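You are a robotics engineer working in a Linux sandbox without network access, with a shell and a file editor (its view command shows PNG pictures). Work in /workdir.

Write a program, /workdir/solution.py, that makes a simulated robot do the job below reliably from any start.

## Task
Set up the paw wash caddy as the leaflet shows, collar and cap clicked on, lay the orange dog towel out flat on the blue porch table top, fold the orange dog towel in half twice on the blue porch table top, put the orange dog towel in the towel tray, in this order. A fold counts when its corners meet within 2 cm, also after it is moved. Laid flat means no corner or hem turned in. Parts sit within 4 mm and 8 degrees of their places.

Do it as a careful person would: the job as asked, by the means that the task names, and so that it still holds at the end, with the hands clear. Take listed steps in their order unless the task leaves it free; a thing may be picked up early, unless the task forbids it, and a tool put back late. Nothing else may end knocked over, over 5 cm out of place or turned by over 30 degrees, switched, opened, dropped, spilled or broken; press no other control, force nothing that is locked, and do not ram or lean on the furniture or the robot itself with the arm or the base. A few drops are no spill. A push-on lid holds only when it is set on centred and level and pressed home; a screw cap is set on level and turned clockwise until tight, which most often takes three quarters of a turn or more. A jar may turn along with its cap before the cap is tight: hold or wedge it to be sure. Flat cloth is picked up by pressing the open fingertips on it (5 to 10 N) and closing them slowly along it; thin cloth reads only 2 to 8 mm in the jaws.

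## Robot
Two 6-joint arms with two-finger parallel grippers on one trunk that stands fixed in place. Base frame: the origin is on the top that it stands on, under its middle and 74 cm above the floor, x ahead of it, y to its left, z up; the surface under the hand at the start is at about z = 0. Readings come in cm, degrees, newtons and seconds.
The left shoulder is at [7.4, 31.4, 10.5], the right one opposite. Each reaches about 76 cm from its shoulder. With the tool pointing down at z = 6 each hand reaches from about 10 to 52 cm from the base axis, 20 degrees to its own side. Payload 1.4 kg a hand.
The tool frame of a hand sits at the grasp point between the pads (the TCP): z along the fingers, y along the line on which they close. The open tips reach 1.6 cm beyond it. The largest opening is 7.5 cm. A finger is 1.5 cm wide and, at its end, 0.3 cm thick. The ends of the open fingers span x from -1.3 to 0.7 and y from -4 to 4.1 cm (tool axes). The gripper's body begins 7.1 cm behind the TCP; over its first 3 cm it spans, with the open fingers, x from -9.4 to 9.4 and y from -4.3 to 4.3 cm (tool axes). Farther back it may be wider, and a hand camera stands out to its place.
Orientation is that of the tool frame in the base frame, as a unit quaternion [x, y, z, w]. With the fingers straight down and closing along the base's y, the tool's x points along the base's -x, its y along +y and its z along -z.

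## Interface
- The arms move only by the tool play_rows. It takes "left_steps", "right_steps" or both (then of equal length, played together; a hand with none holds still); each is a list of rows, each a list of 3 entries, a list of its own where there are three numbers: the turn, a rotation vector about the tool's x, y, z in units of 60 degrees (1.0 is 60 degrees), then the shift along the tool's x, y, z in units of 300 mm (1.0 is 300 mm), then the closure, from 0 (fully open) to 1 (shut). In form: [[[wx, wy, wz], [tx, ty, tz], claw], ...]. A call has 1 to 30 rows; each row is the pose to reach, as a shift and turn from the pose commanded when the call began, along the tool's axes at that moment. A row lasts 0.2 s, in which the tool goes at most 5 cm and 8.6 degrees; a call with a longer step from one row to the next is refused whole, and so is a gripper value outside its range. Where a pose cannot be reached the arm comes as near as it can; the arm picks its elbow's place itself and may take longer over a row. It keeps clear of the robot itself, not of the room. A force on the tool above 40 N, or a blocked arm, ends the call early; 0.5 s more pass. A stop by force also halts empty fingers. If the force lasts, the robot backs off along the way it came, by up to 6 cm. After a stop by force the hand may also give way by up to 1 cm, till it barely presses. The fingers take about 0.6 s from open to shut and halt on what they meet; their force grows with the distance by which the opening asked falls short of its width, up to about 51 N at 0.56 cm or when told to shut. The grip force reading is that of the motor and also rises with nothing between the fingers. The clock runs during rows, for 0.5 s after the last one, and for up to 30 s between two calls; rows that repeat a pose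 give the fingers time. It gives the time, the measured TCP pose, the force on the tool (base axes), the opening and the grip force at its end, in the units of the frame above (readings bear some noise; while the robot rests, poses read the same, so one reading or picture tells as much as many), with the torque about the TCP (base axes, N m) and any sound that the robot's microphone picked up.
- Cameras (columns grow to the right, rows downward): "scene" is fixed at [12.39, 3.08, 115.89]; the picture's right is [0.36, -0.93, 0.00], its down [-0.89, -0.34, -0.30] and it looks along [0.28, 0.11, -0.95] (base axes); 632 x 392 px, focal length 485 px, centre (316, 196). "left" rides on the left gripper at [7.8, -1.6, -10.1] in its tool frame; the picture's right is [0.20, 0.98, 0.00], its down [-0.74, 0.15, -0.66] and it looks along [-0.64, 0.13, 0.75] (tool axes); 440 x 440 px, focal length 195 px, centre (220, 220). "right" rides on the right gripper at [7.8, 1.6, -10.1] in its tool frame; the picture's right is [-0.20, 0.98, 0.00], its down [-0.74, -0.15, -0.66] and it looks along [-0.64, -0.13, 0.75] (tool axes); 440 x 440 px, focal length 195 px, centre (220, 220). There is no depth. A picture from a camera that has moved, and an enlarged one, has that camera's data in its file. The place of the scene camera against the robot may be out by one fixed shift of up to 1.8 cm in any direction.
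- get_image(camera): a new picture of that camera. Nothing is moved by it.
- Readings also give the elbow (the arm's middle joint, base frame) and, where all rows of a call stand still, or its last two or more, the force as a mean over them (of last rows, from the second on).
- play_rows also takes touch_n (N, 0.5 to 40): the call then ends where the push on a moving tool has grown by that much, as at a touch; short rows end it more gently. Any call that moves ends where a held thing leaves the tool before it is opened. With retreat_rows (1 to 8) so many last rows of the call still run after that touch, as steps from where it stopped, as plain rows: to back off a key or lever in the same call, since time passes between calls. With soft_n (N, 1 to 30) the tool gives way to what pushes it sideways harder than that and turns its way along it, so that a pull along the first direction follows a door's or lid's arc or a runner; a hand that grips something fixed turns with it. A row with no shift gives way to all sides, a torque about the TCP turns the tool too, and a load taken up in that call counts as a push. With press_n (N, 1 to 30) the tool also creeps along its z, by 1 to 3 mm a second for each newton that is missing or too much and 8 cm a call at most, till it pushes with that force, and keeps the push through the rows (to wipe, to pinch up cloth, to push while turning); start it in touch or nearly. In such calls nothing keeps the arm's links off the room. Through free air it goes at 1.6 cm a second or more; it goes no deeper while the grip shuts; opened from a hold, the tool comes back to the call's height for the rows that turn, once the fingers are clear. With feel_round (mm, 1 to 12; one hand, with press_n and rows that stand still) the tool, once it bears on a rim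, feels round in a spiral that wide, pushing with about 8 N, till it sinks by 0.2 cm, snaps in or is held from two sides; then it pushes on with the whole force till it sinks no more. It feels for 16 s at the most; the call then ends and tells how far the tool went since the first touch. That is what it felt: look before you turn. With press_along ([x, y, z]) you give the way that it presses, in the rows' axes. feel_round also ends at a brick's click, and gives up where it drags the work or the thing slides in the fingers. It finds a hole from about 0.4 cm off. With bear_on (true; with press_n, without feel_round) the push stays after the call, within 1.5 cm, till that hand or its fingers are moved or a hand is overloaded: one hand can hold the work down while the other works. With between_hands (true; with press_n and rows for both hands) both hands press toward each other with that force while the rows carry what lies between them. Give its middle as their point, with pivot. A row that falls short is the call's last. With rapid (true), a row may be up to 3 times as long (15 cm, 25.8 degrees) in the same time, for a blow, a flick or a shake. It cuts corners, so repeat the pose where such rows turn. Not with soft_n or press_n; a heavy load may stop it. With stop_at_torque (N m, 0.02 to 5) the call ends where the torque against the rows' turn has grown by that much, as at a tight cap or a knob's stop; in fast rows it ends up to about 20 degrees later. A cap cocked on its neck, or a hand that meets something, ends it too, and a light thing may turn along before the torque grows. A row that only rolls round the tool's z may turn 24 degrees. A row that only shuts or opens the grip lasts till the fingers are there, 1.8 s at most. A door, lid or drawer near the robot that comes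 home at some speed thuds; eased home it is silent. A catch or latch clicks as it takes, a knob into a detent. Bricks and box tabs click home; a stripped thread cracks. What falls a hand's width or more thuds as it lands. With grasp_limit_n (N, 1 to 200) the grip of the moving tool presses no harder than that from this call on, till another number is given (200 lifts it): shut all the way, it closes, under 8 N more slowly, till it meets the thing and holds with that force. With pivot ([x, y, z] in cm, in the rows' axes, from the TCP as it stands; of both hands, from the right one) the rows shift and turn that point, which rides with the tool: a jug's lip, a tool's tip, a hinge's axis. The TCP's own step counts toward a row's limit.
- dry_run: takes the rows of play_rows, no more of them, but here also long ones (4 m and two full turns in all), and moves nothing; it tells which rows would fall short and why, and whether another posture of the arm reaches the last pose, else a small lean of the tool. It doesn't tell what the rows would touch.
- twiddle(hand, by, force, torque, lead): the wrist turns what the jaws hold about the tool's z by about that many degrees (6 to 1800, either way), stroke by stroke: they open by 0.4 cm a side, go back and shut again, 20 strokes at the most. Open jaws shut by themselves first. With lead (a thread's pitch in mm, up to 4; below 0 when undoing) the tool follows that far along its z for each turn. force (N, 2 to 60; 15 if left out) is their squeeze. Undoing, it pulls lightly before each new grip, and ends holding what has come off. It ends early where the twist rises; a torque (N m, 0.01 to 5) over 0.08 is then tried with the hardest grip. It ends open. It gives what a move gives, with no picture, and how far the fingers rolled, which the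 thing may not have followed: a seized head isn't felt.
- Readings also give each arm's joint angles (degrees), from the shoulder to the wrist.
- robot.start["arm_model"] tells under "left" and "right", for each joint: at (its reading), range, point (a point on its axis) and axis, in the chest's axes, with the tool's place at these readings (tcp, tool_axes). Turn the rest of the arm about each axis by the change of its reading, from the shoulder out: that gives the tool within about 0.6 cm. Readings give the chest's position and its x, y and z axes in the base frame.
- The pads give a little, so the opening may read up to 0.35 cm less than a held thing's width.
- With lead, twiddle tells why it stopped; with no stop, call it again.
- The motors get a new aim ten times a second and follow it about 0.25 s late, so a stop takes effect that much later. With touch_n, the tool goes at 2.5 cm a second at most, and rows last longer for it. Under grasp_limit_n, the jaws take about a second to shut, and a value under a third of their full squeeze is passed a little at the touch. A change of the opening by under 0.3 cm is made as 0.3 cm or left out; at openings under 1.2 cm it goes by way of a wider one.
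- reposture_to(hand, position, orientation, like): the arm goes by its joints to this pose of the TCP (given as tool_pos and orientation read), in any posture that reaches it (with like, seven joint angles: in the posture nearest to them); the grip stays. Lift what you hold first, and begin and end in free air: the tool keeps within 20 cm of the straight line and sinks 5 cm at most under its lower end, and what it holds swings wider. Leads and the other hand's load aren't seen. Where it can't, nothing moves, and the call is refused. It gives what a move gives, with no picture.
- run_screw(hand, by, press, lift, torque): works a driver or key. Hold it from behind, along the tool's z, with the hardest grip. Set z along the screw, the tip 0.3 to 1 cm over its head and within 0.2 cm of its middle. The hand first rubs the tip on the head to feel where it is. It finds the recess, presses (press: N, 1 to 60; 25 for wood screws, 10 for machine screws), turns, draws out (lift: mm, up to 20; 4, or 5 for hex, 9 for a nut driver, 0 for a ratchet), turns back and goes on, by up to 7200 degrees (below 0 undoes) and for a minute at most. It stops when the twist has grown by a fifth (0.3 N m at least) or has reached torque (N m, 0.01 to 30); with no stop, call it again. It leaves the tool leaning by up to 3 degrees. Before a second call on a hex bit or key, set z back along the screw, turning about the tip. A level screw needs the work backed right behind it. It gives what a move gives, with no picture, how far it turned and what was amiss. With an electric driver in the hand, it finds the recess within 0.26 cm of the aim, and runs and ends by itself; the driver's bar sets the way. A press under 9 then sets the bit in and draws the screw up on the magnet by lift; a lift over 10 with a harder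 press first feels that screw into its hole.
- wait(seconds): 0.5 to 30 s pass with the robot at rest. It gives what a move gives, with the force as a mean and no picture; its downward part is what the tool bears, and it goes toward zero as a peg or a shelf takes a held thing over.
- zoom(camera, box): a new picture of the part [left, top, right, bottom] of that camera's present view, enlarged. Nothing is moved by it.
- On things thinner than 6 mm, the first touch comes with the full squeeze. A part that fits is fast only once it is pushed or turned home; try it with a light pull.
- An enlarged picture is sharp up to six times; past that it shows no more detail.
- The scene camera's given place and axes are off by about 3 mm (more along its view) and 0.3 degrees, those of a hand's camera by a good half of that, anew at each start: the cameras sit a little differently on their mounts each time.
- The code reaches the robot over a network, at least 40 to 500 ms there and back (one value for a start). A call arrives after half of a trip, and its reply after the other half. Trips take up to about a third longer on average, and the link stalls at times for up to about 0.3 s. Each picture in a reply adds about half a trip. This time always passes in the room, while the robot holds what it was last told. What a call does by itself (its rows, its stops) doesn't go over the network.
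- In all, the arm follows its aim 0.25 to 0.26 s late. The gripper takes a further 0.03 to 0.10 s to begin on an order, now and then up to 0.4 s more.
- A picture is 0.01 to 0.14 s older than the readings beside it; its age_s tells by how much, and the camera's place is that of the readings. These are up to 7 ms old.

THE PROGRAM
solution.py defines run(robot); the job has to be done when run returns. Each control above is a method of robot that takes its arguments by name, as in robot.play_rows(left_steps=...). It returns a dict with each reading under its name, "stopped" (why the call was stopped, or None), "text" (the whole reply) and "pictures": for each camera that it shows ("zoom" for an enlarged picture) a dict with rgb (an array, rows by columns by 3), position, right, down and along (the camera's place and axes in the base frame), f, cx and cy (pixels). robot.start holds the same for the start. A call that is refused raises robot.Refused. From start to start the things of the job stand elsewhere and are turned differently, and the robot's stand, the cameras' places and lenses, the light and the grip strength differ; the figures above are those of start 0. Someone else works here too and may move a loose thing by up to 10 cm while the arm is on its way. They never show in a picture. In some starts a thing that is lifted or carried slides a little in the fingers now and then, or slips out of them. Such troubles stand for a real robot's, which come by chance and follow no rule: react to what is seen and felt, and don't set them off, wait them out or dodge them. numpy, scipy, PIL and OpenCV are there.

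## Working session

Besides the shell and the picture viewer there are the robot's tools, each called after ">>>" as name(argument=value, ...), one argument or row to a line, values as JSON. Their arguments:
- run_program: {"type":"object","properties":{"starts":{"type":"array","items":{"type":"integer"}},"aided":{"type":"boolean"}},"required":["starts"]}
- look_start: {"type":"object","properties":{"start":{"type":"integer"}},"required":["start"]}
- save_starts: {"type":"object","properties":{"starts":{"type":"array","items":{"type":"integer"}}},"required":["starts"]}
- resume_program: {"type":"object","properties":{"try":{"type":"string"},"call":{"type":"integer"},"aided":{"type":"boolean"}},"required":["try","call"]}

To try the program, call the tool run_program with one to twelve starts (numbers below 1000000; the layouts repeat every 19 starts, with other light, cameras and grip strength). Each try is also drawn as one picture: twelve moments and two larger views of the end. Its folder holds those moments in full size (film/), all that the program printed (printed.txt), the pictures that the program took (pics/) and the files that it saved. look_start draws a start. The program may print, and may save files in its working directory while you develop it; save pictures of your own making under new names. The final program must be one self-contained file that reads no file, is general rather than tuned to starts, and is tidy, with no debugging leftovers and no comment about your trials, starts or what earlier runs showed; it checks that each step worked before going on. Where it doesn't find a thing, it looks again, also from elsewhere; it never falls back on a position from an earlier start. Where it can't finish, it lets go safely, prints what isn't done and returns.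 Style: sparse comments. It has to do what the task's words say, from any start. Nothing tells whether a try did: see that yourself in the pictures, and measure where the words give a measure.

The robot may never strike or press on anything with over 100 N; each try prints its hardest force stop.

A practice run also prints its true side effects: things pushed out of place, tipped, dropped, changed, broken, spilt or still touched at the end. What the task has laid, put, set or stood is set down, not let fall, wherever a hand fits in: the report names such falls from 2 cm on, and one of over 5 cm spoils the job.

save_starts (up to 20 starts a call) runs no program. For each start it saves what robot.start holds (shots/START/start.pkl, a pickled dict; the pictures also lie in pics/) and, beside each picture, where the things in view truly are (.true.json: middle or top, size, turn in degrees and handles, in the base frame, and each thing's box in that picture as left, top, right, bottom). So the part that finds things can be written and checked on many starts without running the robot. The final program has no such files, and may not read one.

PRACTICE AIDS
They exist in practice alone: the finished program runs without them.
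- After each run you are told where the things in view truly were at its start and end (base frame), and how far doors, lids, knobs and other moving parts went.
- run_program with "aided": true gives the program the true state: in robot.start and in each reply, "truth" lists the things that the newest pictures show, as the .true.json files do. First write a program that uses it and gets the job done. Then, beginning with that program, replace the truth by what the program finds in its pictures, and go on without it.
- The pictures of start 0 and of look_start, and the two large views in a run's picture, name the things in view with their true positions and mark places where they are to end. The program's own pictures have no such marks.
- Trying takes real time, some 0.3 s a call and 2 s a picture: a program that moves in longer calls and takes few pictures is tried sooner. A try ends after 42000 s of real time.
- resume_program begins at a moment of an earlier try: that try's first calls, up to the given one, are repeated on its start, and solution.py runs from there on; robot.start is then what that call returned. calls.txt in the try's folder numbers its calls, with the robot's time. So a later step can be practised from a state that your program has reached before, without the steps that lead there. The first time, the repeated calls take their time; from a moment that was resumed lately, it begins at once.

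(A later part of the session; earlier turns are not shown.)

```bash
cd /workdir && cat src/p_cloth.py src/q_spread.py
```

```text
TIP = vec(-0.3, 0, 1.6)
SPAN = 4.0
TOWEL_AREA = grid((20, 56), (-26, 22), 6, 2.0)


def tip_pose(p, R):
    """The hand's pose, turned by R, that has the lowest corners of its fingertips about p."""
    return frame(p - R @ (TIP + [np.clip(-6 * R[2, 0], -0.8, 0.8), 0, 0]), R)


def about(axis, deg):
    return turn(unit(axis) * np.radians(deg))


class Draper(Fitter):
    """Moves that handle cloth."""
    dice = np.random.default_rng(0)

    def tip(self, arm):
        T = arm.pose()
        return T[:3, 3] - tip_pose(np.zeros(3), T[:3, :3])[:3, 3]

    def leaning(self, arm, p, R, near=None):
        """The pose with the tips at p that leans out from the turn R no more than its reach needs."""
        axis = np.cross(toward(arm.bearing(p)), UP)
        for lean in range(0, 100, 2):
            T = tip_pose(p, about(axis, lean) @ R)
            if arm.ik(T, near, margin=6) is not None:
                return T
        raise Failed(f'the {arm.side} hand cannot reach {np.round(p)}')

    def stances(self, arm, p, across, tilt, slack=20):
        """Turns of the hand for a pinch at p whose jaws close along `across`, best first: (rating, R)."""
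        out = []
        for off in range(-slack, slack + 1, 10):
            for yaw in heading(across) + off + vec(90, -90):
                for pitch in (0, 8, -8, 16, -16, 24, 32, 38) if abs(wrap(yaw - arm.bearing(p))) < 115 else ():
                    R = about(np.cross(UP, toward(heading(across) + off)), tilt) @ hand_pose(p, yaw, pitch)[:3, :3]
                    q = arm.ik(tip_pose(p * [1, 1, 0], R), margin=8)
                    high = None if q is None else arm.ik(tip_pose(vec(p[0], p[1], 4), R), q, margin=4)
                    if high is not None:
                        room = self.clear(arm, [q], 4.0, ['towel'])
                        out.append((min(room, 1.5) - 3 * max(0, 0.5 - room) - 0.02 * abs(off) - 0.008 * abs(pitch)
                                    - 0.002 * abs(q[5]), R))
        return sorted(out, key=lambda o: -o[0])

    @staticmethod
    def finger_pose(grasp, z, opening):
        """grasp: (point, turn, way). One fingertip is over that point; the other lies that way, not under the top."""
        p, R, way = grasp
        jaw = R[:, 1] * np.sign(R[:, 1] @ way) * opening
        return tip_pose(vec(p[0], p[1], max(z, -jaw[2])) + jaw / 2, R)

    def hover(self, grasps, span, z):
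        for arm, (p, R, way) in grasps.items():
            self.travel(arm, arm.ik(self.leaning(arm, vec(p[0], p[1], 9) + way * span / 2, R)), 1 - span / OPEN)
        self.carry({arm: [self.finger_pose(grasp, z, span)] for arm, grasp in grasps.items()}, 2.0)

    def press_on(self, poses, force):
        self.glide({arm: [T] for arm, T in poses.items()}, 0.7)
        push = {arm: arm.strain(arm.q, self.tip(arm), -force * UP) for arm in poses}
        self.play({arm: [arm.aim + t * push[arm] for t in (0.3, 0.6, 1)] for arm in poses})

    def pinch(self, grasps, span=SPAN, force=5.0, top=0.3):
        """Presses one fingertip of each hand on the cloth and sweeps the other up to it. Gives the points pressed."""
        self.press_on({arm: self.finger_pose(grasp, top - 0.1, span) for arm, grasp in grasps.items()}, force)
        pressed = {arm: self.tip(arm) - R[:, 1] * np.sign(R[:, 1] @ way) * span / 2 for arm, (_, R, way) in grasps.items()}
        dbg('pressed', *[np.r_[pressed[a] - grasps[a][0], a.force[2]] for a in grasps])  #DBG
        widths, sweep = np.linspace(span, 0, 5)[1:], {}
        for arm, grasp in grasps.items():
            q = [arm.ik(self.finger_pose(grasp, top, max(w, 0.5)), arm.q, 0) for w in [span, *widths]]
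            sweep[arm] = [arm.aim + q[k] - q[0] for k in (1, 2, 3, 4, 4, 4, 4)]
        self.play(sweep, {arm: 1 - widths / OPEN for arm in grasps})
        dbg('shut', *[np.r_[self.tip(a) - grasps[a][0], a.opening, _STATE['reply'][a.side + '_gripper_force']] for a in grasps])  #DBG
        self.play({arm: [arm.q + t * (arm.aim - arm.q) for t in (0.5, 0, 0)] for arm in grasps}, {arm: 1 for arm in grasps})
        dbg('grip', *[a.opening for a in grasps])  #DBG
        if not all(self.has_cloth(arm) for arm in grasps):
            self.let_go({arm: grasp[2] for arm, grasp in grasps.items()}, span)
            raise Failed('the fingers missed the towel')
        return pressed

    def snap(self, name, arms):  #DBG
        for arm in arms:  #DBG
            dbg_img(name + '_' + arm.side, self.look(arm, self.tip(arm), 4.5).rgb)  #DBG

    @staticmethod
    def has_cloth(arm):
        return arm.claw > 0.95 and arm.opening > 0.1

    def carry(self, routes, speed=2.5):
        """Moves the hands through their lists of poses, also on after a layer has slid out of a pinch."""
        first = next(iter(routes))
        holding = [arm for arm in routes if self.has_cloth(arm)]
        for attempt in range(3):
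            P = np.array([T[:3, 3] for T in [first.pose()] + routes[first]])
            stopped = self.glide(routes, speed)['stopped']
            if not all(self.has_cloth(arm) for arm in holding):
                raise Failed('the towel slipped out of the fingers')
            if not stopped:
                return
            if 'left the tool' not in stopped:
                break
            far = np.linalg.norm(P - first.pose()[:3, 3], axis=1)
            leg = np.argmin(far[:-1] + far[1:] - np.linalg.norm(np.diff(P, axis=0), axis=1))
            routes = {arm: poses[leg:] for arm, poses in routes.items()}
        raise Failed(f'a hand was stopped: {stopped}')

    def glide(self, routes, speed, openings=None):
        """Moves the hands together through their lists of poses. openings: of the jaws, row by row."""
        for arm in routes:
            if not arm.synced:
                self.sync(arm)
        paths, last = {arm: [] for arm in routes}, {arm: arm.q for arm in routes}
        for goals in zip(*routes.values()):
            legs = {arm: (arm.pose(last[arm]), T) for arm, T in zip(routes, goals)}
            n = int(max(max(far / speed, angle / 5) for far, angle in (gap(*leg) for leg in legs.values()))) + 1
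            for arm, leg in legs.items():
                for t in np.arange(1, n + 1) / n:
                    last[arm] = self.line(arm, [blend(*leg, t)], 99, last[arm])[-1]
                    paths[arm].append(last[arm])
        aims = {arm: [arm.aim] + self.lead(arm, path) for arm, path in paths.items()}
        rows = {arm: [] for arm in routes}
        for k in range(1, len(aims[arm])):
            n = int(max(max(far / 4.8, angle / 8) for far, angle in
                        (gap(arm.chain(q[k - 1])[0], arm.chain(q[k])[0]) for arm, q in aims.items()))) + 1
            for arm, q in aims.items():
                rows[arm] += [q[k - 1] + (q[k] - q[k - 1]) * t / n for t in range(1, n + 1)]
        if openings is None:
            return self.play(rows)
        return self.play({arm: r + r[-1:] * (len(openings) - len(r)) for arm, r in rows.items()},
                         {arm: 1 - openings / OPEN for arm in rows})

    def lead_through(self, routes, turns, speed=2.5):
        """routes: {arm: points for the tips}; turns: {arm: how the hand is turned, if it can be}."""
        self.carry({arm: [self.leaning(arm, p, turns[arm]) for p in points] for arm, points in routes.items()}, speed)

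    def let_go(self, ways, span=SPAN):
        """Opens each hand by moving only the finger that lies its way from the other, and lifts it."""
        aside = {arm: [self.leaning(arm, self.tip(arm) + way * span / 2, arm.pose()[:3, :3])] for arm, way in ways.items()}
        self.glide(aside, span / 7.9, span * vec(0, 0.3, 0.55, 0.8, 1))
        self.lead_through({arm: [self.tip(arm) + z * UP for z in (3, 9)] for arm in ways},
                          {arm: arm.pose()[:3, :3] for arm in ways}, 2.0)

    def cloth_view(self, arm=None, at=None, pad=0.0):
        """Evidence in which whatever may hide the towel counts as unknown."""
        e = self.evidence(arm, at, pad)
        for name in self.marks if arm is None else ():
            top = self.outline(name)
            cv2.fillConvexPoly(e.free, cv2.convexHull(e.view.project(np.vstack([top, top * [1, 1, 0]])).astype(np.int32)), 0)
        e.free = np.maximum(e.free, cv2.dilate(e.maps['red'], np.ones((3, 3))) > 0.9)
        e.free[[0, -1]], e.free[:, [0, -1]] = 0, 0
        for name in self.filled:
            e.explain(PARTS[name], self.places[name])
        return e

    def look_down_on(self, arm, p):
        over = p + 15 * UP - 3 * toward(arm.bearing(p))
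        self.travel(arm, arm.ik(self.leaning(arm, over, hand_pose(p, arm.bearing(p), 0)[:3, :3])))

    def see_towel(self, layers=1, area=TOWEL_AREA):
        """The towel's outline, from the scene camera and, where that can't see it, from the hands."""
        self.park(self.arms, area)
        e = self.cloth_view(None, area, 3)
        sheet = Sheet((10, 66), (-56, 56)).add(e, layers)
        if not sheet.sure.all() or sheet.area < 100:
            sheet.add(self.cloth_view(), layers)
        for arm in self.arms:
            doubt = sheet.rim[~sheet.sure & (arm.out * sheet.rim[:, 1] > 0)]
            if len(doubt) > 10 or sheet.area < 100:
                self.look_down_on(arm, doubt.mean(0) if sheet.area > 100 else vec(34, 22 * arm.out, 0))
                sheet.add(self.cloth_view(arm), layers)
                self.park([arm], area)
        dbg_sheet(self, sheet, e)  #DBG
        if sheet.area < 100:
            raise Failed('the towel was not found')
        return sheet
ALONG, ACROSS = vec(1, 0, 0), vec(0, 1, 0)
HANG = 30.0
THICK = 0.58


class Spreader(Draper):
    """Lays the towel out flat: again and again it is lifted by two corners, pulled taut and laid down."""

    def choose_place(self):
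        """The middle of the flat towel's near hem: by the table's edge, between the caddy and the tray."""
        self.park(self.arms, TOWEL_AREA)
        X = grid((8, 34), (-20, 20), 0.25).reshape(161, -1, 3)
        t = sample(tints(self.look().rgb), self.cameras['scene'].at(self.survey.scene()).project(X)) - self.tables['scene']
        on_top = np.median(t[..., 1] - t[..., 0], 0) > -0.2
        edge = X[0, np.argmax(ndimage.minimum_filter1d(on_top, 9, origin=-4)), 0]
        between = (self.outline('caddy')[:, 1].min() + self.outline('tray')[:, 1].max()) / 2
        self.home = vec(np.clip(edge + 2.5, 19, 26), between, 0)
        dbg('edge', edge, self.home)  #DBG
        self.posts['towel'] = (37, 0, 32, 5.5)

    def lay_route(self, outward, margin, half):
        """Where the middle between the hands passes: first where the towel is pulled taut, then down to the top."""
        if outward:
            start = vec(max(24, self.home[0] + 1.5), self.home[1], 0)
            return [start + x * ALONG + z * UP for x, z in ((8, HANG - 1), (0, 27), (1, 21), (12, 11), (22, 3), (27.5, 0.9))]
        start = self.home + 31 * ALONG
        end = self.home + margin * ALONG + max(0.0, half + 4 - LONG / 2) * ACROSS
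        return [start + t * (end - start) + z * UP for t, z in ((0, HANG), (0.03, 22), (0.45, 11), (0.8, 3), (1, 0.9))]

    def apart(self, postures):
        """The least distance between the two arms at these joint angles."""
        (a, r), (b, s) = (join(self.hand(arm, q, SPAN), arm.links(q)) for arm, q in postures.items())
        return (np.linalg.norm(a[:, None] - b, axis=2) - r[:, None] - s).min()

    def can_lay(self, arm, R, outward):
        """Tells if the hand, turned by R, gets along the route and keeps clear of things at its end."""
        route = [c + arm.out * 18.5 * ACROSS for c in self.lay_route(outward, 3, 18.5)]
        if any(abs(wrap(heading(-R[:, 0]) - arm.bearing(p))) > 100 for p in route):
            return False
        try:
            path = [arm.ik(self.leaning(arm, p, R)) for p in route[:2] + route[-2:]]
        except Failed:
            return False
        return self.clear(arm, path, 2.0, ['towel']) > 0.3

    def plan_lift(self, sheet, ends):
        """Pinches at these two corners from which the towel can be laid, or None."""
        ends = sorted(ends, key=lambda p: -p[1])
        far, v = np.linalg.norm(ends[0] - ends[1]), unit(ends[0] - ends[1])
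        outward = (sheet.middle - ends[0]) @ square_to(v) > 4 and far < LONG + 2
        grasps, turns = {}, {}
        for arm, tip in zip(self.arms, ends):
            options = []
            for off in (0, 20, -20, 45, -45, 70, -70):
                way = toward(heading(arm.out * v) + off)
                p = sheet.pinch_spot(tip, way, SPAN, self.home[0] - 0.5)
                for rating, R in [] if p is None else self.stances(arm, p + SPAN / 2 * way, way, 0, 0)[:4]:
                    level = hand_pose(p, heading(-R[:, 0]) + 90 - heading(v), 0)[:3, :3]
                    if self.can_lay(arm, level, outward):
                        options.append((rating - 0.012 * abs(off) - 0.3 * np.linalg.norm(p + SPAN / 2 * way - tip), (p, R, way), level))
                        break
                if options and max(o[0] for o in options) > 0.2:
                    break
            if not options or max(o[0] for o in options) < -2.5:
                return None
            _, grasps[arm], turns[arm] = max(options, key=lambda o: o[0])
        if self.apart({arm: arm.ik(tip_pose(p + SPAN / 2 * way, R), margin=0) for arm, (p, R, way) in grasps.items()}) < 1:
            return None
        return grasps, turns, outward

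    def hang_and_lay(self, grasps, turns, outward, margin):
        """Gives how thick the cloth was in each hand."""
        left, right = self.arms
        self.hover(grasps, SPAN, 2.5)
        self.pinch(grasps)
        thickness = {arm: arm.opening for arm in self.arms}
        tips = np.array([self.tip(left), self.tip(right)])
        middle, line = tips.mean(0), tips[0] - tips[1]
        half, swing = np.hypot(*line[:2]) / 2, 90 - heading(line)
        top = self.lay_route(outward, margin, half)[0]

        def poses(stops):
            """stops: (middle, half the distance of the hands, how far their line is still to turn)."""
            return {arm: [self.leaning(arm, c + arm.out * h * toward(90 - a), about(UP, -a) @ turns[arm]) for c, h, a in stops]
                    for arm in self.arms}

        away = max(0.0, 27 - tips[:, 0].min()) * ALONG
        lifted = middle + away + (HANG - 6) * UP
        self.carry(poses([(c, half, swing) for c in (middle + 4 * UP, middle + 0.7 * away + 14 * UP, lifted)]
                         + [(lifted + t * (top - lifted), half, (1 - t) * swing) for t in (0.33, 0.67, 1)]), 3.5)
        while half < 22:
            asked = half + 1.8
            self.carry(poses([(top, asked, 0)]), 1.0)
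            half = (self.tip(left) - self.tip(right))[1] / 2
            dbg('stretch', round(asked, 1), round(half, 1), left.force[1], right.force[1], left.opening, right.opening)  #DBG
            if half < asked - 0.8:
                break
        half = min(half - 0.5, 19) if outward else half - 0.5
        self.carry(poses([(c, half, 0) for c in self.lay_route(outward, margin, half)[1:]]), 2.8)
        self.let_go({arm: about(UP, swing) @ grasps[arm][2] for arm in self.arms})
        return thickness

    def lies_ready(self, sheet):
        if not sheet.is_flat():
            return False
        near = sheet.corners()[[0, 3]] - self.home - np.outer([1, -1], LONG / 2 * ACROSS)
        return -2 < near[:, 0].min() and near[:, 0].max() < 10 and np.ptp(near[:, 0]) < 4 and np.abs(near[:, 1]).max() < 2.8

    def withdraw(self, arm):
        """Opens a hand where it is and lifts it."""
        if not arm.synced:
            self.sync(arm)
        self.grip(arm, max(SPAN, arm.opening))
        if self.tip(arm)[2] < 8:
            self.follow(arm, [self.upward(arm, arm.q, arm.pose()[2, 3] + z) for z in (3, 6, 9)], 2.0)

    def free_hands(self):
        """Lays down what the hands still hold, well within the table, and lifts them."""
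        holding = [arm for arm in self.arms if self.has_cloth(arm)]
        for arm in self.arms:
            if arm not in holding:
                self.withdraw(arm)
                self.park([arm], TOWEL_AREA)
        if not holding:
            return
        x = self.home[0] + (22 if np.mean([self.tip(arm)[0] for arm in holding]) < self.home[0] + 15 else 7)
        paths = {}
        for arm in holding:
            if not arm.synced:
                self.sync(arm)
            goal = vec(x, arm.out * np.clip(arm.out * self.tip(arm)[1], 9, 14), 0)
            R = hand_pose(goal, arm.bearing(goal), 15)[:3, :3]
            paths[arm] = self.split(arm, [arm.ik(self.leaning(arm, goal + z * UP, R)) for z in (8, 1.5)], 2.0)
        self.play(paths)
        for arm in holding:
            self.withdraw(arm)

    def fetch(self, sheet):
        """Lifts the towel by one corner and draws it out where both hands reach it."""
        options = []
        for (tip, _, _), arm, way in itertools.product(sheet.tips(), self.arms, map(toward, range(0, 360, 45))):
            p = sheet.pinch_spot(tip, way, SPAN, self.home[0] - 0.5)
            for rating, R in [] if p is None else self.stances(arm, p + SPAN / 2 * way, way, 0, 0)[:1]:
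                options.append((rating + 0.05 * np.linalg.norm(p - sheet.middle) - 0.3 * np.linalg.norm(p - tip), arm, (p, R, way)))
        if not options:
            raise Failed('the towel is out of reach')
        _, arm, grasp = max(options, key=lambda o: o[0])
        self.hover({arm: grasp}, SPAN, 2.5)
        self.pinch({arm: grasp})
        top = self.home + 26 * ALONG - 4 * arm.out * ACROSS + HANG * UP
        away = max(0.0, 27 - grasp[0][0]) * ALONG
        self.lead_through({arm: [grasp[0] + t * away + z * UP for t, z in ((0, 4), (0.7, 14), (1, HANG - 6))]}, {arm: grasp[1]}, 3.0)
        self.lead_through({arm: [top]}, {arm: hand_pose(top, arm.bearing(top), 0)[:3, :3]}, 3.0)
        self.free_hands()

    def next_lift(self, sheet, shunned, whim):
        """Plans a lift by the best two corners in reach. shunned: spots that did no good, each with its weight."""
        pairs = [(rating + whim * self.dice.normal() - sum(w for spot, w in shunned for p in ends if np.linalg.norm(spot - p) < 5), ends)
                 for rating, *ends in sheet.pairs()]
        for rating, ends in sorted(pairs, key=lambda o: -o[0])[:10]:
            plan = self.plan_lift(sheet, ends)
            dbg('pair', round(rating, 1), *ends, np.linalg.norm(ends[0] - ends[1]), plan and ('outward' if plan[2] else 'toward'))  #DBG
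            if plan:
                shunned += [(p, 0.4) for p in ends]
                return (*plan, 3 if rating > 6.5 else 5)
        return None

    def spread(self):
        shunned = []
        for attempt in range(24):
            sheet = self.see_towel()
            if self.lies_ready(sheet):
                return sheet
            dbg_keep(self, 'spread')  #DBG
            try:
                plan = self.next_lift(sheet, shunned, np.clip(0.12 * (attempt - 4), 0, 0.8))
                if plan:
                    thickness = self.hang_and_lay(*plan)
                    shunned = [(self.tip(arm) * [1, 1, 0] + arm.out * ACROSS, 0.9 if thickness[arm] > THICK else 0.25) for arm in self.arms]
                else:
                    self.fetch(sheet)
                    shunned = []
            except Failed as why:
                print('Spreading the towel goes on after this:', why)
                dbg('FAILED', why)  #DBG
                self.free_hands()
        raise Failed('the towel does not lie flat')
```

```bash
cd /workdir && cat src/r_fold.py src/s_run.py src/dbg.py; cat /tmp/exp.py
```

```text
# For one and two layers: how far from the hem the cloth is pinned, the hand's tilt, and the opening.
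SCOOPS = {1: (2.4, 17, 3.5), 2: (2.7, 20, 3.8)}
# The second fold shifts the layers against each other; the first one allows for half of that.
STAGGER = 1.0
TAUT = 0.2
# The second fold's way, as distance from the far end and height: up over the strip, then down.
RISE, FALL = [(33, 7.9), (26, 14.4), (18, 17.4), (12, 14.9)], [(7, 11.2), (3, 7.2), (1, 4.4)]
INTO_TRAY = [(17, 18), (13, 12.5), (8, 7.5), (3, 4.2), (0, 2.2)]
PILE = 1.32
TRAY_AREA = grid((20, 56), (-48, -24), 6, 2.0)


class Folder(Spreader):
    """Folds the flat towel, near hem onto far hem and left end onto right end, and puts it away."""

    def sight_corner(self, arm, guess, a, b, layers, slack=2.5):
        """The corner whose hems run along about a and b, as a camera has it, or None."""
        size = vec(-8 - slack, 8 + slack)
        sheet = Sheet(guess[0] + size, guess[1] + size)
        sheet.red = ((sheet.X - guess) @ a > 0) & ((sheet.X - guess) @ b > 0)
        e = self.cloth_view(arm, guess + 2 * (a + b), 4 + slack)
        rim = sheet.add(e, layers).rim[sheet.sure]
        rim = rim[np.linalg.norm(rim - guess, axis=1) < slack]
        seen = sheet.corner(rim[np.argmin(rim @ (a + b))], a, b) if len(rim) else None
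        dbg('corner', arm and arm.side, guess[:2], None if seen is None else (seen - guess)[:2], 'tip', arm and self.tip(arm))  #DBG
        dbg_corner(e.view, sheet, seen, 0.3 * layers, arm)  #DBG
        return seen

    def refine(self, arm, guess, *how):
        seen = self.sight_corner(arm, guess, *how)
        return guess if seen is None else seen

    def over_hem(self, corners, inward, along, inset, layers):
        """Brings the open hands over a hem, beside its corners. Gives how they are turned."""
        depth, tilt, span = SCOOPS[layers]
        grasps = {}
        for arm, c in corners.items():
            options = self.stances(arm, c + inset * along[arm], -inward, tilt)
            if not options:
                raise Failed(f'the {arm.side} hand cannot reach the hem')
            grasps[arm] = c + depth * inward + inset * along[arm], options[0][1], -inward
        self.hover(grasps, span, 2.5 if layers == 1 else 7)
        return {arm: R for arm, (_, R, _) in grasps.items()}

    def take_hem(self, corners, inward, along, inset, layers, turns):
        """Scoops up a hem beside its corners. Gives each hold as its distances from that hem and the next."""
        depth, _, span = SCOOPS[layers]
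        for arm, c in corners.items():
            for camera in (arm, None):
                corners[arm] = self.sight_corner(camera, c, inward, along[arm], layers)
                if corners[arm] is not None:
                    break
            else:
                raise Failed('the corner of the towel is not where it was')
        grasps = {arm: (c + depth * inward + inset * along[arm], turns[arm], -inward) for arm, c in corners.items()}
        self.carry({arm: [self.finger_pose(grasp, 1.5 + layers * LAYER, span)] for arm, grasp in grasps.items()}, 2.0)
        pressed = self.pinch(grasps, span, 4.0, 0.25 * layers)
        holds = {arm: np.array([inward, along[arm]]) @ (pressed[arm] - corners[arm]) for arm in corners}
        dbg('holds', *holds.values())  #DBG
        self.snap('shut', corners)  #DBG
        dbg_state(self, 'shut', False)  #DBG
        return holds

    def drop_hem(self, arms, way, layers):
        """Lets a held hem fall that way; the fingers leave the cloth before the hand moves aside."""
        span, turns = SCOOPS[layers][2] + 0.6, {arm: arm.pose()[:3, :3] for arm in arms}
        self.snap('down', arms)  #DBG
        dbg_state(self, 'down', False)  #DBG
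        self.play({arm: [arm.aim] * 2 for arm in arms}, {arm: 1 - (0.8 + 0.4 * layers) / OPEN for arm in arms})
        self.glide({arm: [self.leaning(arm, self.tip(arm) + d * way + z * UP, turns[arm]) for d, z in ((0.3, 0.7), (span / 2, 1.5))]
                    for arm in arms}, 0.8, span * vec(0.5, 0.7, 0.85, 1))
        self.lead_through({arm: [self.tip(arm) + z * UP for z in (3, 8)] for arm in arms}, turns, 2.0)

    def place_tips(self, goals, turns, speed=1.0):
        """Brings the tips to these points and makes up for what they fall short."""
        aims = dict(goals)
        for attempt in range(2):
            self.lead_through({arm: [p] for arm, p in aims.items()}, turns, speed)
            off = {arm: goals[arm] - self.tip(arm) for arm in goals}
            dbg('placed', *off.values())  #DBG
            if max(np.linalg.norm(d[:2]) for d in off.values()) < 0.3:
                break
            aims = {arm: aims[arm] + 0.6 * np.clip(off[arm], -1, 1) for arm in goals}

    @staticmethod
    def axes(C):
        """The ways from the near side to the far one, and from the right end to the left one."""
        v = unit(C[0] + C[1] - C[2] - C[3])
        return np.cross(v, UP), v

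    def fold_across(self, C):
        """Lifts the near hem till the far one has slid within easy reach, and lays it on that."""
        left, right = self.arms
        u, v = self.axes(C)
        along = {arm: -arm.out * v for arm in self.arms}
        turns = self.over_hem({left: C[0], right: C[3]}, u, along, 2.4, 1)
        holds = self.take_hem({left: C[0], right: C[3]}, u, along, 2.4, 1, turns)
        half = (np.linalg.norm(C[0] - C[3]) - holds[left][1] - holds[right][1]) / 2 + TAUT
        middle = (self.tip(left) + self.tip(right)) / 2 * [1, 1, 0]
        stops = [middle + 3 * UP, self.home + 17.5 * UP, self.home + 13 * UP]
        self.lead_through({arm: [c + arm.out * half * v for c in stops] for arm in self.arms}, turns, 2.0)
        far = {arm: self.home + 16 * u + arm.out * LONG / 2 * v for arm in self.arms}

        def look(slack):
            for arm in self.arms:
                far[arm] = self.refine(arm, far[arm], -u, along[arm], 1, slack)

        def arc(arm, angle):
            """The tips' place on the way round the crease, from 90 degrees over it to 0 on the far hem."""
            a, b = holds[arm]
            radius, t = SHORT / 2 - a + 0.3, np.radians(angle)
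            return (far[arm] + (radius * np.cos(t) - SHORT / 2) * u + (b - TAUT) * along[arm]
                    + (radius * np.sin(t) + 0.8) * UP - STAGGER * v + (0.2 - 0.4 * arm.out) * u)

        look(6.0)
        self.lead_through({arm: [arc(arm, t) for t in (90, 75, 60, 45)] for arm in self.arms}, turns, 1.5)
        look(2.5)
        turns = {arm: about(v, SCOOPS[1][1] + 10) @ turns[arm] for arm in self.arms}
        self.lead_through({arm: [arc(arm, t) for t in (30, 15)] for arm in self.arms}, turns, 1.5)
        look(1.5)
        self.place_tips({arm: arc(arm, 0) + 0.3 * UP for arm in self.arms}, turns)
        self.drop_hem(self.arms, u, 1)

    def sight_end(self, arm, guess, u, v, slack=2.5):
        """The point of the strip's crease that is level with the far corner of its right end, or None."""
        near = self.sight_corner(arm, guess, v, u, 2, slack)
        far = None if near is None else self.sight_corner(arm, near + SHORT / 2 * u, v, -u, 2)
        return None if far is None else near + ((far - near) @ v) * v

    def fold_along(self, C):
        """Draws the strip to the left till the left hand reaches its right end, and lays the left end on that."""
        arm = self.left
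        u, v = self.axes(C)
        turns = self.over_hem({arm: C[1]}, -v, {arm: -u}, 4.8, 2)
        low = self.tip(arm)
        self.lead_through({arm: [low + 7 * UP - 2 * u]}, turns)
        crease = self.refine(arm, C[0], -v, u, 2)
        self.lead_through({arm: [low]}, turns)
        a, b = self.take_hem({arm: C[1]}, -v, {arm: -u}, 4.8, 2, turns)[arm]
        dbg('b far', b, 'crease', (self.tip(arm) - crease) @ u, 'after', (self.tip(arm) - self.refine(arm, crease, -v, u, 2)) @ u)  #DBG
        b = (self.tip(arm) - crease) @ u
        start, slide = self.tip(arm) * [1, 1, 0], max(2.5, -4 - C[2, 1])
        self.lead_through({arm: [start + 2 * v + 2 * UP, start + slide * v + 3 * UP]}, turns, 2.0)
        guess = C[3] + slide * v + 2 * u
        end = self.sight_end(None, guess, u, v, 7)
        if end is None:
            self.look_down_on(self.right, guess + SHORT / 4 * u)
            end = self.sight_end(self.right, guess, u, v, 7)
            self.park([self.right], TOWEL_AREA)
        if end is None:
            raise Failed('the end of the towel is not where it was')
        dbg_state(self, 'drag', False)  #DBG
        v = unit((self.tip(arm) - end - b * u) * [1, 1, 0])
        u = np.cross(v, UP)

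        def route(steps):
            return {arm: [end + (a - 0.5 + d) * v + (b - 0.3) * u + h * UP for d, h in steps]}

        self.lead_through(route(RISE), turns, 2.0)
        seen = self.sight_end(arm, end, u, v)
        dbg_img('rise', self.look(arm).rgb)  #DBG
        end = end if seen is None or np.linalg.norm(seen - end) > 2.5 else seen
        turns = {arm: about(u, SCOOPS[2][1] + 10) @ turns[arm]}
        self.lead_through(route(FALL), turns, 1.5)
        self.place_tips({arm: route([(0, 1.9)])[arm][0]}, turns)
        self.drop_hem([arm], -v, 2)

    def take_pile(self, p, R, u):
        """Pinches a ridge of all four layers with the right hand."""
        arm = self.right
        self.hover({arm: (p + OPEN / 2 * u, R, -u)}, OPEN, 4)
        for force in (9, 13, 17):
            self.press_on({arm: tip_pose(p + 1.7 * UP, R)}, force)
            dbg('pressed', self.tip(arm) - p, arm.force[2])  #DBG
            if self.play({arm: [arm.aim] * 10}, {arm: np.linspace(0, 1, 9)[1:]})['stopped']:
                self.sync(arm)
            self.play({arm: [arm.q + t * (arm.aim - arm.q) for t in (0.5, 0, 0)]}, {arm: 1})
            dbg('pile', self.tip(arm) - p, arm.opening, arm.force[2])  #DBG
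            self.snap('shut', [arm])  #DBG
            dbg_state(self, 'shut', False)  #DBG
            if arm.opening > PILE:
                return
            self.leave_pile(p, R)
        raise Failed('the fingers missed a layer of the towel')

    def leave_pile(self, p, R):
        """Smooths the held ridge out against what lies below, and lifts the hand."""
        arm = self.right
        self.press_on({arm: tip_pose(p + 1.7 * UP, R)}, 4)
        if self.play({arm: [arm.aim] * 9}, {arm: np.linspace(0.8, 0, 8)})['stopped']:
            self.withdraw(arm)
        self.lead_through({arm: [p + 4.5 * UP]}, {arm: R}, 1.5)

    def stow(self, C):
        """Takes the folded towel by its corners, turns it a quarter and draws it down into the tray."""
        arm = self.right
        if self.moved('tray'):
            self.fence_tray()
        u, v = self.axes(C)
        p = (C[2] + C[3]) / 2 + 3.5 * v + 1.5 * u
        options = [R for _, R in self.stances(arm, p, u, 0, 0) if R[:, 0] @ v < 0]
        if not options:
            raise Failed('the folded towel is out of reach')
        R = options[0]
        self.take_pile(p, R, u)
        tray = self.place('tray')
        w = tray[:3, 0] * np.sign(tray[0, 0])
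        swing = wrap(heading(w) - heading(v))
        goal = tray[:3, 3] * [1, 1, 0] + (3.5 - LONG / 4) * w + 1.5 * about(UP, swing) @ u
        a, b = p + 6 * v + 21 * UP, goal + 16 * w + 21 * UP
        self.lead_through({arm: [p + v + 4 * UP, a]}, {arm: R}, 1.5)
        dbg_state(self, 'hang', False)  #DBG
        self.carry({arm: [self.leaning(arm, a + t * (b - a), about(UP, t * swing) @ R) for t in (0.25, 0.5, 0.75, 1)]}, 2.0)
        R = about(UP, swing) @ R
        self.lead_through({arm: [goal + d * w + h * UP for d, h in INTO_TRAY]}, {arm: R}, 1.2)
        dbg_state(self, 'down', False)  #DBG
        self.leave_pile(goal + 0.4 * UP, R)
        self.lead_through({arm: [goal + 11 * UP]}, {arm: R}, 1.5)

    def is_stowed(self):
        sheet = self.see_towel(4, TRAY_AREA)
        inside = np.abs(apply(inv(self.place('tray')), sheet.rim)[:, :2]) < Tray.half
        dbg('stowed?', inside.all(1).mean(), sheet.area, sheet.box()[:, :2].round(1).tolist())  #DBG
        return inside.all(1).mean() > 0.9 and sheet.area < 1.3 * LONG * SHORT / 4

    def put_towel_away(self):
        """Takes the towel through its steps; where one has not worked, it goes on from what then lies there."""
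        self.choose_place()
        folds = 0
        for attempt in range(12):
            sheet = self.see_towel(2 ** folds) if folds else None
            dbg_state(self, ('flat', 'half', 'quarter')[folds])  #DBG
            if folds == 2 and not sheet.is_folded(LONG / 2, SHORT / 2):
                folds, sheet = 1, self.see_towel(2)
            if folds == 1 and not sheet.is_folded(LONG, SHORT / 2):
                folds = 0
            if folds == 0:
                sheet = self.spread()
            self.done[1:] = STEPS[1:2 + folds]
            dbg_keep(self, ('flat', 'half', 'quarter')[folds])  #DBG
            try:
                (self.fold_across, self.fold_along, self.stow)[folds](sheet.corners())
                if folds == 2 and self.is_stowed():
                    dbg_state(self, 'tray')  #DBG
                    self.done.append(STEPS[4])
                    return
                folds = min(2, folds + 1)
            except Failed as why:
                print('Folding the towel goes on after this:', why)
                dbg('FAILED', why)  #DBG
                self.free_hands()
        raise Failed('the towel did not stay folded')
STEPS = ['setting up the caddy', 'laying the towel flat', 'the first fold', 'the second fold', 'putting the towel in the tray']


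def run(robot):
    worker = Folder(robot)
    try:
        worker.ready_left()
        worker.assemble()
        worker.done.append(STEPS[0])
        worker.ready_right()
        dbg_keep(worker, 'both')  #DBG
        worker.put_towel_away()
    except Failed as why:
        print('Stopped:', why)
        dbg('STOPPED', why)  #DBG
    if worker.done != STEPS:
        print('Not done:', ', '.join(step for step in STEPS if step not in worker.done))
import pickle, os, json, time as _time
_LOG = open('log.txt', 'w')
_STATE = {'n': 0, 'truth': {}, 't0': _time.time(), 'time': 0}
np.set_printoptions(suppress=True, linewidth=200, precision=2)


def dbg(*a):
    print(f"[{_STATE['n']} t={_STATE['time']:.0f} r={_time.time()-_STATE['t0']:.0f}]", *a, file=_LOG, flush=True)


def dbg_call(body, name, args, reply):
    _STATE['n'] += 1
    _STATE['time'] = reply.get('time', _STATE['time'])
    for t in reply.get('truth', []) or []:
        _STATE['truth'][t['name']] = t
    _STATE['reply'] = reply
    if 'left_moment' in reply:
        _STATE.setdefault('trace', []).append((_STATE['n'], name, [(a.aim.copy(), a.q.copy(), a.force.copy(), np.array(reply[a.side + '_moment']), a.opening) for a in body.arms]))
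    known = ('stopped', 'text', 'time', 'truth', 'pictures', 'taken', 'chest position', 'chest axes')
    known += ('stops so far',)
    extra = {k: v for k, v in reply.items() if k not in known and not k.startswith(('left_', 'right_')) and 'joints allow' not in k and 'times; it has' not in k}
    if reply.get('stopped') or extra:
        dbg('   reply', name, reply.get('stopped'), extra)


def truth(name):
    for k, t in _STATE['truth'].items():
        if name in k:
            return t


def dbg_img(name, img):
    cv2.imwrite(f"d{_STATE['n']:04d}_{name}.jpg", np.ascontiguousarray(img[..., ::-1]), [cv2.IMWRITE_JPEG_QUALITY, 88])


def dbg_save(name, obj):
    pickle.dump(obj, open(f"d{_STATE['n']:04d}_{name}.pkl", 'wb'))


def _register():
    import sys, types
    m = types.ModuleType('<run_path>')
    m.__dict__.update({k: v for k, v in globals().items() if isinstance(v, type)})
    sys.modules['<run_path>'] = m


def dbg_keep(w, name):
    _register()
    robot, w.robot = w.robot, None
    pickle.dump((w, _STATE['n'], _STATE['truth']), open(f"ck_{name}_{_STATE['n']}.pkl", 'wb'))
    w.robot = robot


def dbg_resume(robot, path, cls=None):
    _register()
    w, _STATE['n'], _STATE['truth'] = pickle.load(open('/workdir/runs/' + path, 'rb'))
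    w.robot = robot
    if hasattr(w.survey, 'caddies'):
        w.survey.places = w.survey.__dict__.pop('caddies')
        w.marks, w.index = {'caddy': Caddy(w.filled), 'tray': Tray()}, {'caddy': len(w.survey.places) - 1}
    if cls:
        w.__class__ = cls
    return w


def dbg_part(name, view, items):
    im = np.ascontiguousarray(view.rgb).copy()
    for part, T in items:
        P = (part.edges if hasattr(part, 'edges') else part.outline)(apply(inv(T), view.eye))[0]
        for u in view.project(apply(T, P)):
            cv2.circle(im, (int(round(u[0] * 4)), int(round(u[1] * 4))), 3, (255, 255, 0), -1, cv2.LINE_AA, 2)
    dbg_img(name, im)


def tilt(T):
    return np.degrees(turn_of(T[:3, :3]))[:2] if abs(T[2, 2]) < 0 else np.degrees(np.arcsin(T[:2, 2]))


def dbg_off(w, name, T):
    t, c = truth({'balm': 'balm stick'}.get(name, name)), truth('caddy')
    if t is None or c is None:
        return None
    return apply(inv(w.caddy), apply(T, PARTS[name].height / 2 * UP)) - (np.array(t['centre']) - np.array(c['centre']) * [1, 1, 0])


def dbg_towel(w, name='', box=None):
    v = w.look(None, box if box is not None else grid((18, 60), (-26, 22), 6, 2.0), 0)
    dbg_img('towel_' + name, v.rgb)
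    t = truth('dog towel')
    if t:
        c = np.array(t['own_corners'])
        dbg('towel', name, c.tolist(), 'open', t['lies_open'], 'top', t['top_z'], 'sides', np.linalg.norm(c - np.roll(c, 1, 0), axis=1))
    return v


def dbg_corners():
    return np.array(truth('dog towel')['own_corners']) * [1, 1, 0] + [.35, .4, 0]


AREA = np.array([(x, y, 2.0) for x in range(22, 59, 6) for y in range(-26, 23, 6)])


def dbg_sheet(w, s, e):
    X = s.X[::2, ::2][int(26/.3):int(90/.3), int(3/.3):int(50/.3)]
    im = np.ascontiguousarray(sample(e.view.rgb, e.view.project(X + 0.3 * UP)))
    px = lambda p: tuple(((p - X[0, 0])[:2] / .3).round().astype(int).tolist())
    for p, k in zip(s.rim[::3], s.sure[::3]):
        if not k:
            cv2.circle(im, px(p), 1, (0, 0, 255), -1)
    for p, a, pl in s.tips():
        cv2.circle(im, px(p), 3, (0, 255, 0), 1)
    dbg_img('sheet', im.transpose(1, 0, 2)[::-1, ::-1])
    t = truth('dog towel')
    if t:
        dbg('towel', np.array(t['own_corners']).tolist(), 'open', t['lies_open'], 'top', t['top_z'])


def dbg_auto(robot, cls):
    import glob
    best = []
    for f in glob.glob('/workdir/runs/*/ck_*.pkl'):
        n = f[:-4].split('_')[-1]
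        try:
            times = dict(l.split()[:2] for l in open(os.path.dirname(f) + '/calls.txt') if l[0].isdigit())
            best.append((round(abs(float(times[n]) - robot.start['time']), 1), -os.path.getmtime(f), f))
        except Exception:
            pass
    d, _, f = min(best)
    w = dbg_resume(robot, f[len('/workdir/runs/'):], cls)
    _STATE['from'] = os.path.basename(f).split('_')[1]
    dbg('resumed', f[len('/workdir/runs/'):], d)
    return w


def dbg_state(w, name, pic=True):
    if pic:
        dbg_img('towel_' + name, w.look(None, grid((20, 54), (-46, 38), 6, 2.0) if name.startswith('tray') else grid((20, 46), (-24, 36), 6, 2.0), 0).rgb)
    t = truth('dog towel')
    if t:
        c = np.array(t['own_corners'])
        dbg('TOWEL', name, c.tolist(), 'top', t['top_z'])
        if name[:4] in ('half', 'quar', 'tray'):
            d = c[:, :2]
            dbg('   A-B', d[0] - d[1], 'D-C', d[3] - d[2], *(('B-C', d[1] - d[2], 'A-D', d[0] - d[3], 'max', np.linalg.norm(d[:, None] - d, axis=2).max().round(2)) if name[:4] != 'half' else ()))


def dbg_corner(view, sheet, seen, z, arm):
    im = np.ascontiguousarray(view.rgb).copy()
    for u in view.project(sheet.rim[sheet.sure][::2] + z * UP):
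        cv2.circle(im, (int(u[0]), int(u[1])), 1, (255, 255, 0), -1)
    if seen is not None:
        u = view.project(seen + z * UP)
        cv2.circle(im, (int(u[0]), int(u[1])), 6, (0, 255, 0), 1)
    dbg_img('corner_' + (arm.side if arm else 'scene'), im)
STAGGER=0.7
ALPHA=50
def low_pose(p,R,opening):
    jaw=-R[:,1]*np.sign(R[2,1])
    return tip_pose(p-(0.3+opening/2)*jaw,R)
def low_tip(w,arm):
    R=arm.pose()[:3,:3]; jaw=-R[:,1]*np.sign(R[2,1])
    return w.tip(arm)+(0.3+arm.opening/2)*jaw
def wedge(w,arm,c,inward,R,bite,span,name):
    w.travel(arm,arm.ik(w.leaning(arm,c-2*inward+9*UP,R)),1-span/OPEN)
    w.carry({arm:[low_pose(c-2*inward+1.5*UP,R,span)]},2)
    w.press_on({arm:low_pose(c-2*inward,R,span)},3)
    dbg('down',low_tip(w,arm)-c,arm.force); w.snap(name+'0',[arm])
    push=arm.strain(arm.q,w.tip(arm),-3*UP)
    z=low_tip(w,arm)[2]
    path=w.line(arm,[low_pose(c+bite*inward+z*UP,R,span)],0.6)
    w.play({arm:[q+push for q in w.lead(arm,path)]})
    dbg('under',low_tip(w,arm)-c,arm.force); w.snap(name+'1',[arm]); dbg_state(w,'under',False)
    p=low_tip(w,arm); widths=np.linspace(span,0,5)[1:]
    q=[arm.ik(low_pose(p,R,max(x,0.6)),arm.q,0) for x in [span,*widths]]
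    w.play({arm:[arm.aim-0.7*push+q[k]-q[0] for k in(1,2,3,4,4,4,4)]},{arm:1-widths/OPEN})
    w.play({arm:[arm.q+t*(arm.aim-arm.q) for t in(.5,0,0)]},{arm:1})
    dbg('wedge',w.tip(arm)-c,arm.opening); w.snap(name+'2',[arm]); dbg_state(w,'shut',False)
def run(robot):
    w=dbg_auto(robot,Folder); arm=w.left
    w.home=w.home-2*ALONG
    s=w.see_towel(); w.fold_across(s.corners())
    s=w.see_towel(2); dbg_state(w,'half'); dbg_keep(w,'half'); s.is_folded(LONG,SHORT/2)
    C=s.corners(); u,v=w.axes(C)
    c=C[1]-4.5*u
    opts=w.stances(arm,c,v,ALPHA,0); R=opts[0][1]; dbg('stance',round(opts[0][0],2),R[:,2],R[:,0])
    wedge(w,arm,c,-v,R,2.5,3.2,'wedge')
    a=(C[1]-w.tip(arm))@v; b=(w.tip(arm)-C[0])@u; turns={arm:R}
    start, slide = w.tip(arm) * [1, 1, 0], max(2.5, -4 - C[2, 1])
    t=unit(v-0.25*u)
    w.lead_through({arm: [start + 1.5 * t + 2.5 * UP, start + slide * t + 4 * UP]}, turns, 2.0)
    end = w.sight_end(None, C[3] + slide * v + 1 * u, u, v, 7); dbg_state(w,'drag')
    dbg('a',a,'b',b,'a_eff',LONG-np.linalg.norm(w.tip(arm)-end-b*u))
    v = unit((w.tip(arm) - end - b * u) * [1, 1, 0]); u = np.cross(v, UP)
    def route(steps,tilts):
        return {arm:[w.leaning(arm,end + (a - 0.5 + d) * v + (b - 0.3) * u + h * UP,about(u,k)@R) for (d,h),k in zip(steps,tilts)]}
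    w.carry(route(RISE,(10,20,30,40)),2.0)
    seen = w.sight_end(arm, end, u, v)
    end = end if seen is None or np.linalg.norm(seen - end) > 2.5 else seen
    w.carry(route(FALL,(50,60,60)),1.5)
    turns={arm:about(u,60)@R}
    w.place_tips({arm: end + (a - 0.5) * v + (b - 0.3) * u + 1.9 * UP}, turns)
    w.drop_hem([arm], -v, 2)
    s=w.see_towel(4); dbg_state(w,'quarter'); dbg_keep(w,'quarter'); s.is_folded(LONG/2,SHORT/2)
    C=s.corners(); u,v=w.axes(C); arm=w.right; c=C[2]-3.5*u
    opts=w.stances(arm,c,-v,ALPHA,0); R=opts[0][1]; dbg('stance',round(opts[0][0],2),R[:,2],R[:,0])
    wedge(w,arm,c,v,R,3.5,4.5,'pile')
    p=w.tip(arm)*[1,1,0]
    w.lead_through({arm:[p+3*UP,p+6*v+22*UP]},{arm:R},1.5); dbg_state(w,'hang')
    tray=w.place('tray')[:3,3]*[1,1,0]; goal=tray+vec(-7.5,-3.3,0); t=toward(15)
    swing=-heading(v); A,B=p+6*v+22*UP,goal+18*t+22*UP
    w.carry({arm:[w.leaning(arm,A+k*(B-A),about(UP,k*swing)@R) for k in(.25,.5,.75,1)]},2.0)
    R=about(UP,swing)@R
    w.lead_through({arm:[goal+d*t+h*UP for d,h in((17,18),(13,12.5),(8,7.5),(3,4.5))]},{arm:R},1.2)
    R=about(ACROSS,12)@R
    w.lead_through({arm:[goal+2*UP]},{arm:R},1.2); dbg_state(w,'tray_down'); w.snap('tray',[arm])
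    p=low_tip(w,arm); widths=np.linspace(1.5,4,4)
    w.glide({arm:[low_pose(p,R,4)]},0.5,widths)
    w.carry({arm:[low_pose(p-d*ALONG+z*UP,R,4) for d,z in((2.5,1.5),(4,4),(5,9))]},1.0)
    w.is_stowed(); dbg_state(w,'tray')
```

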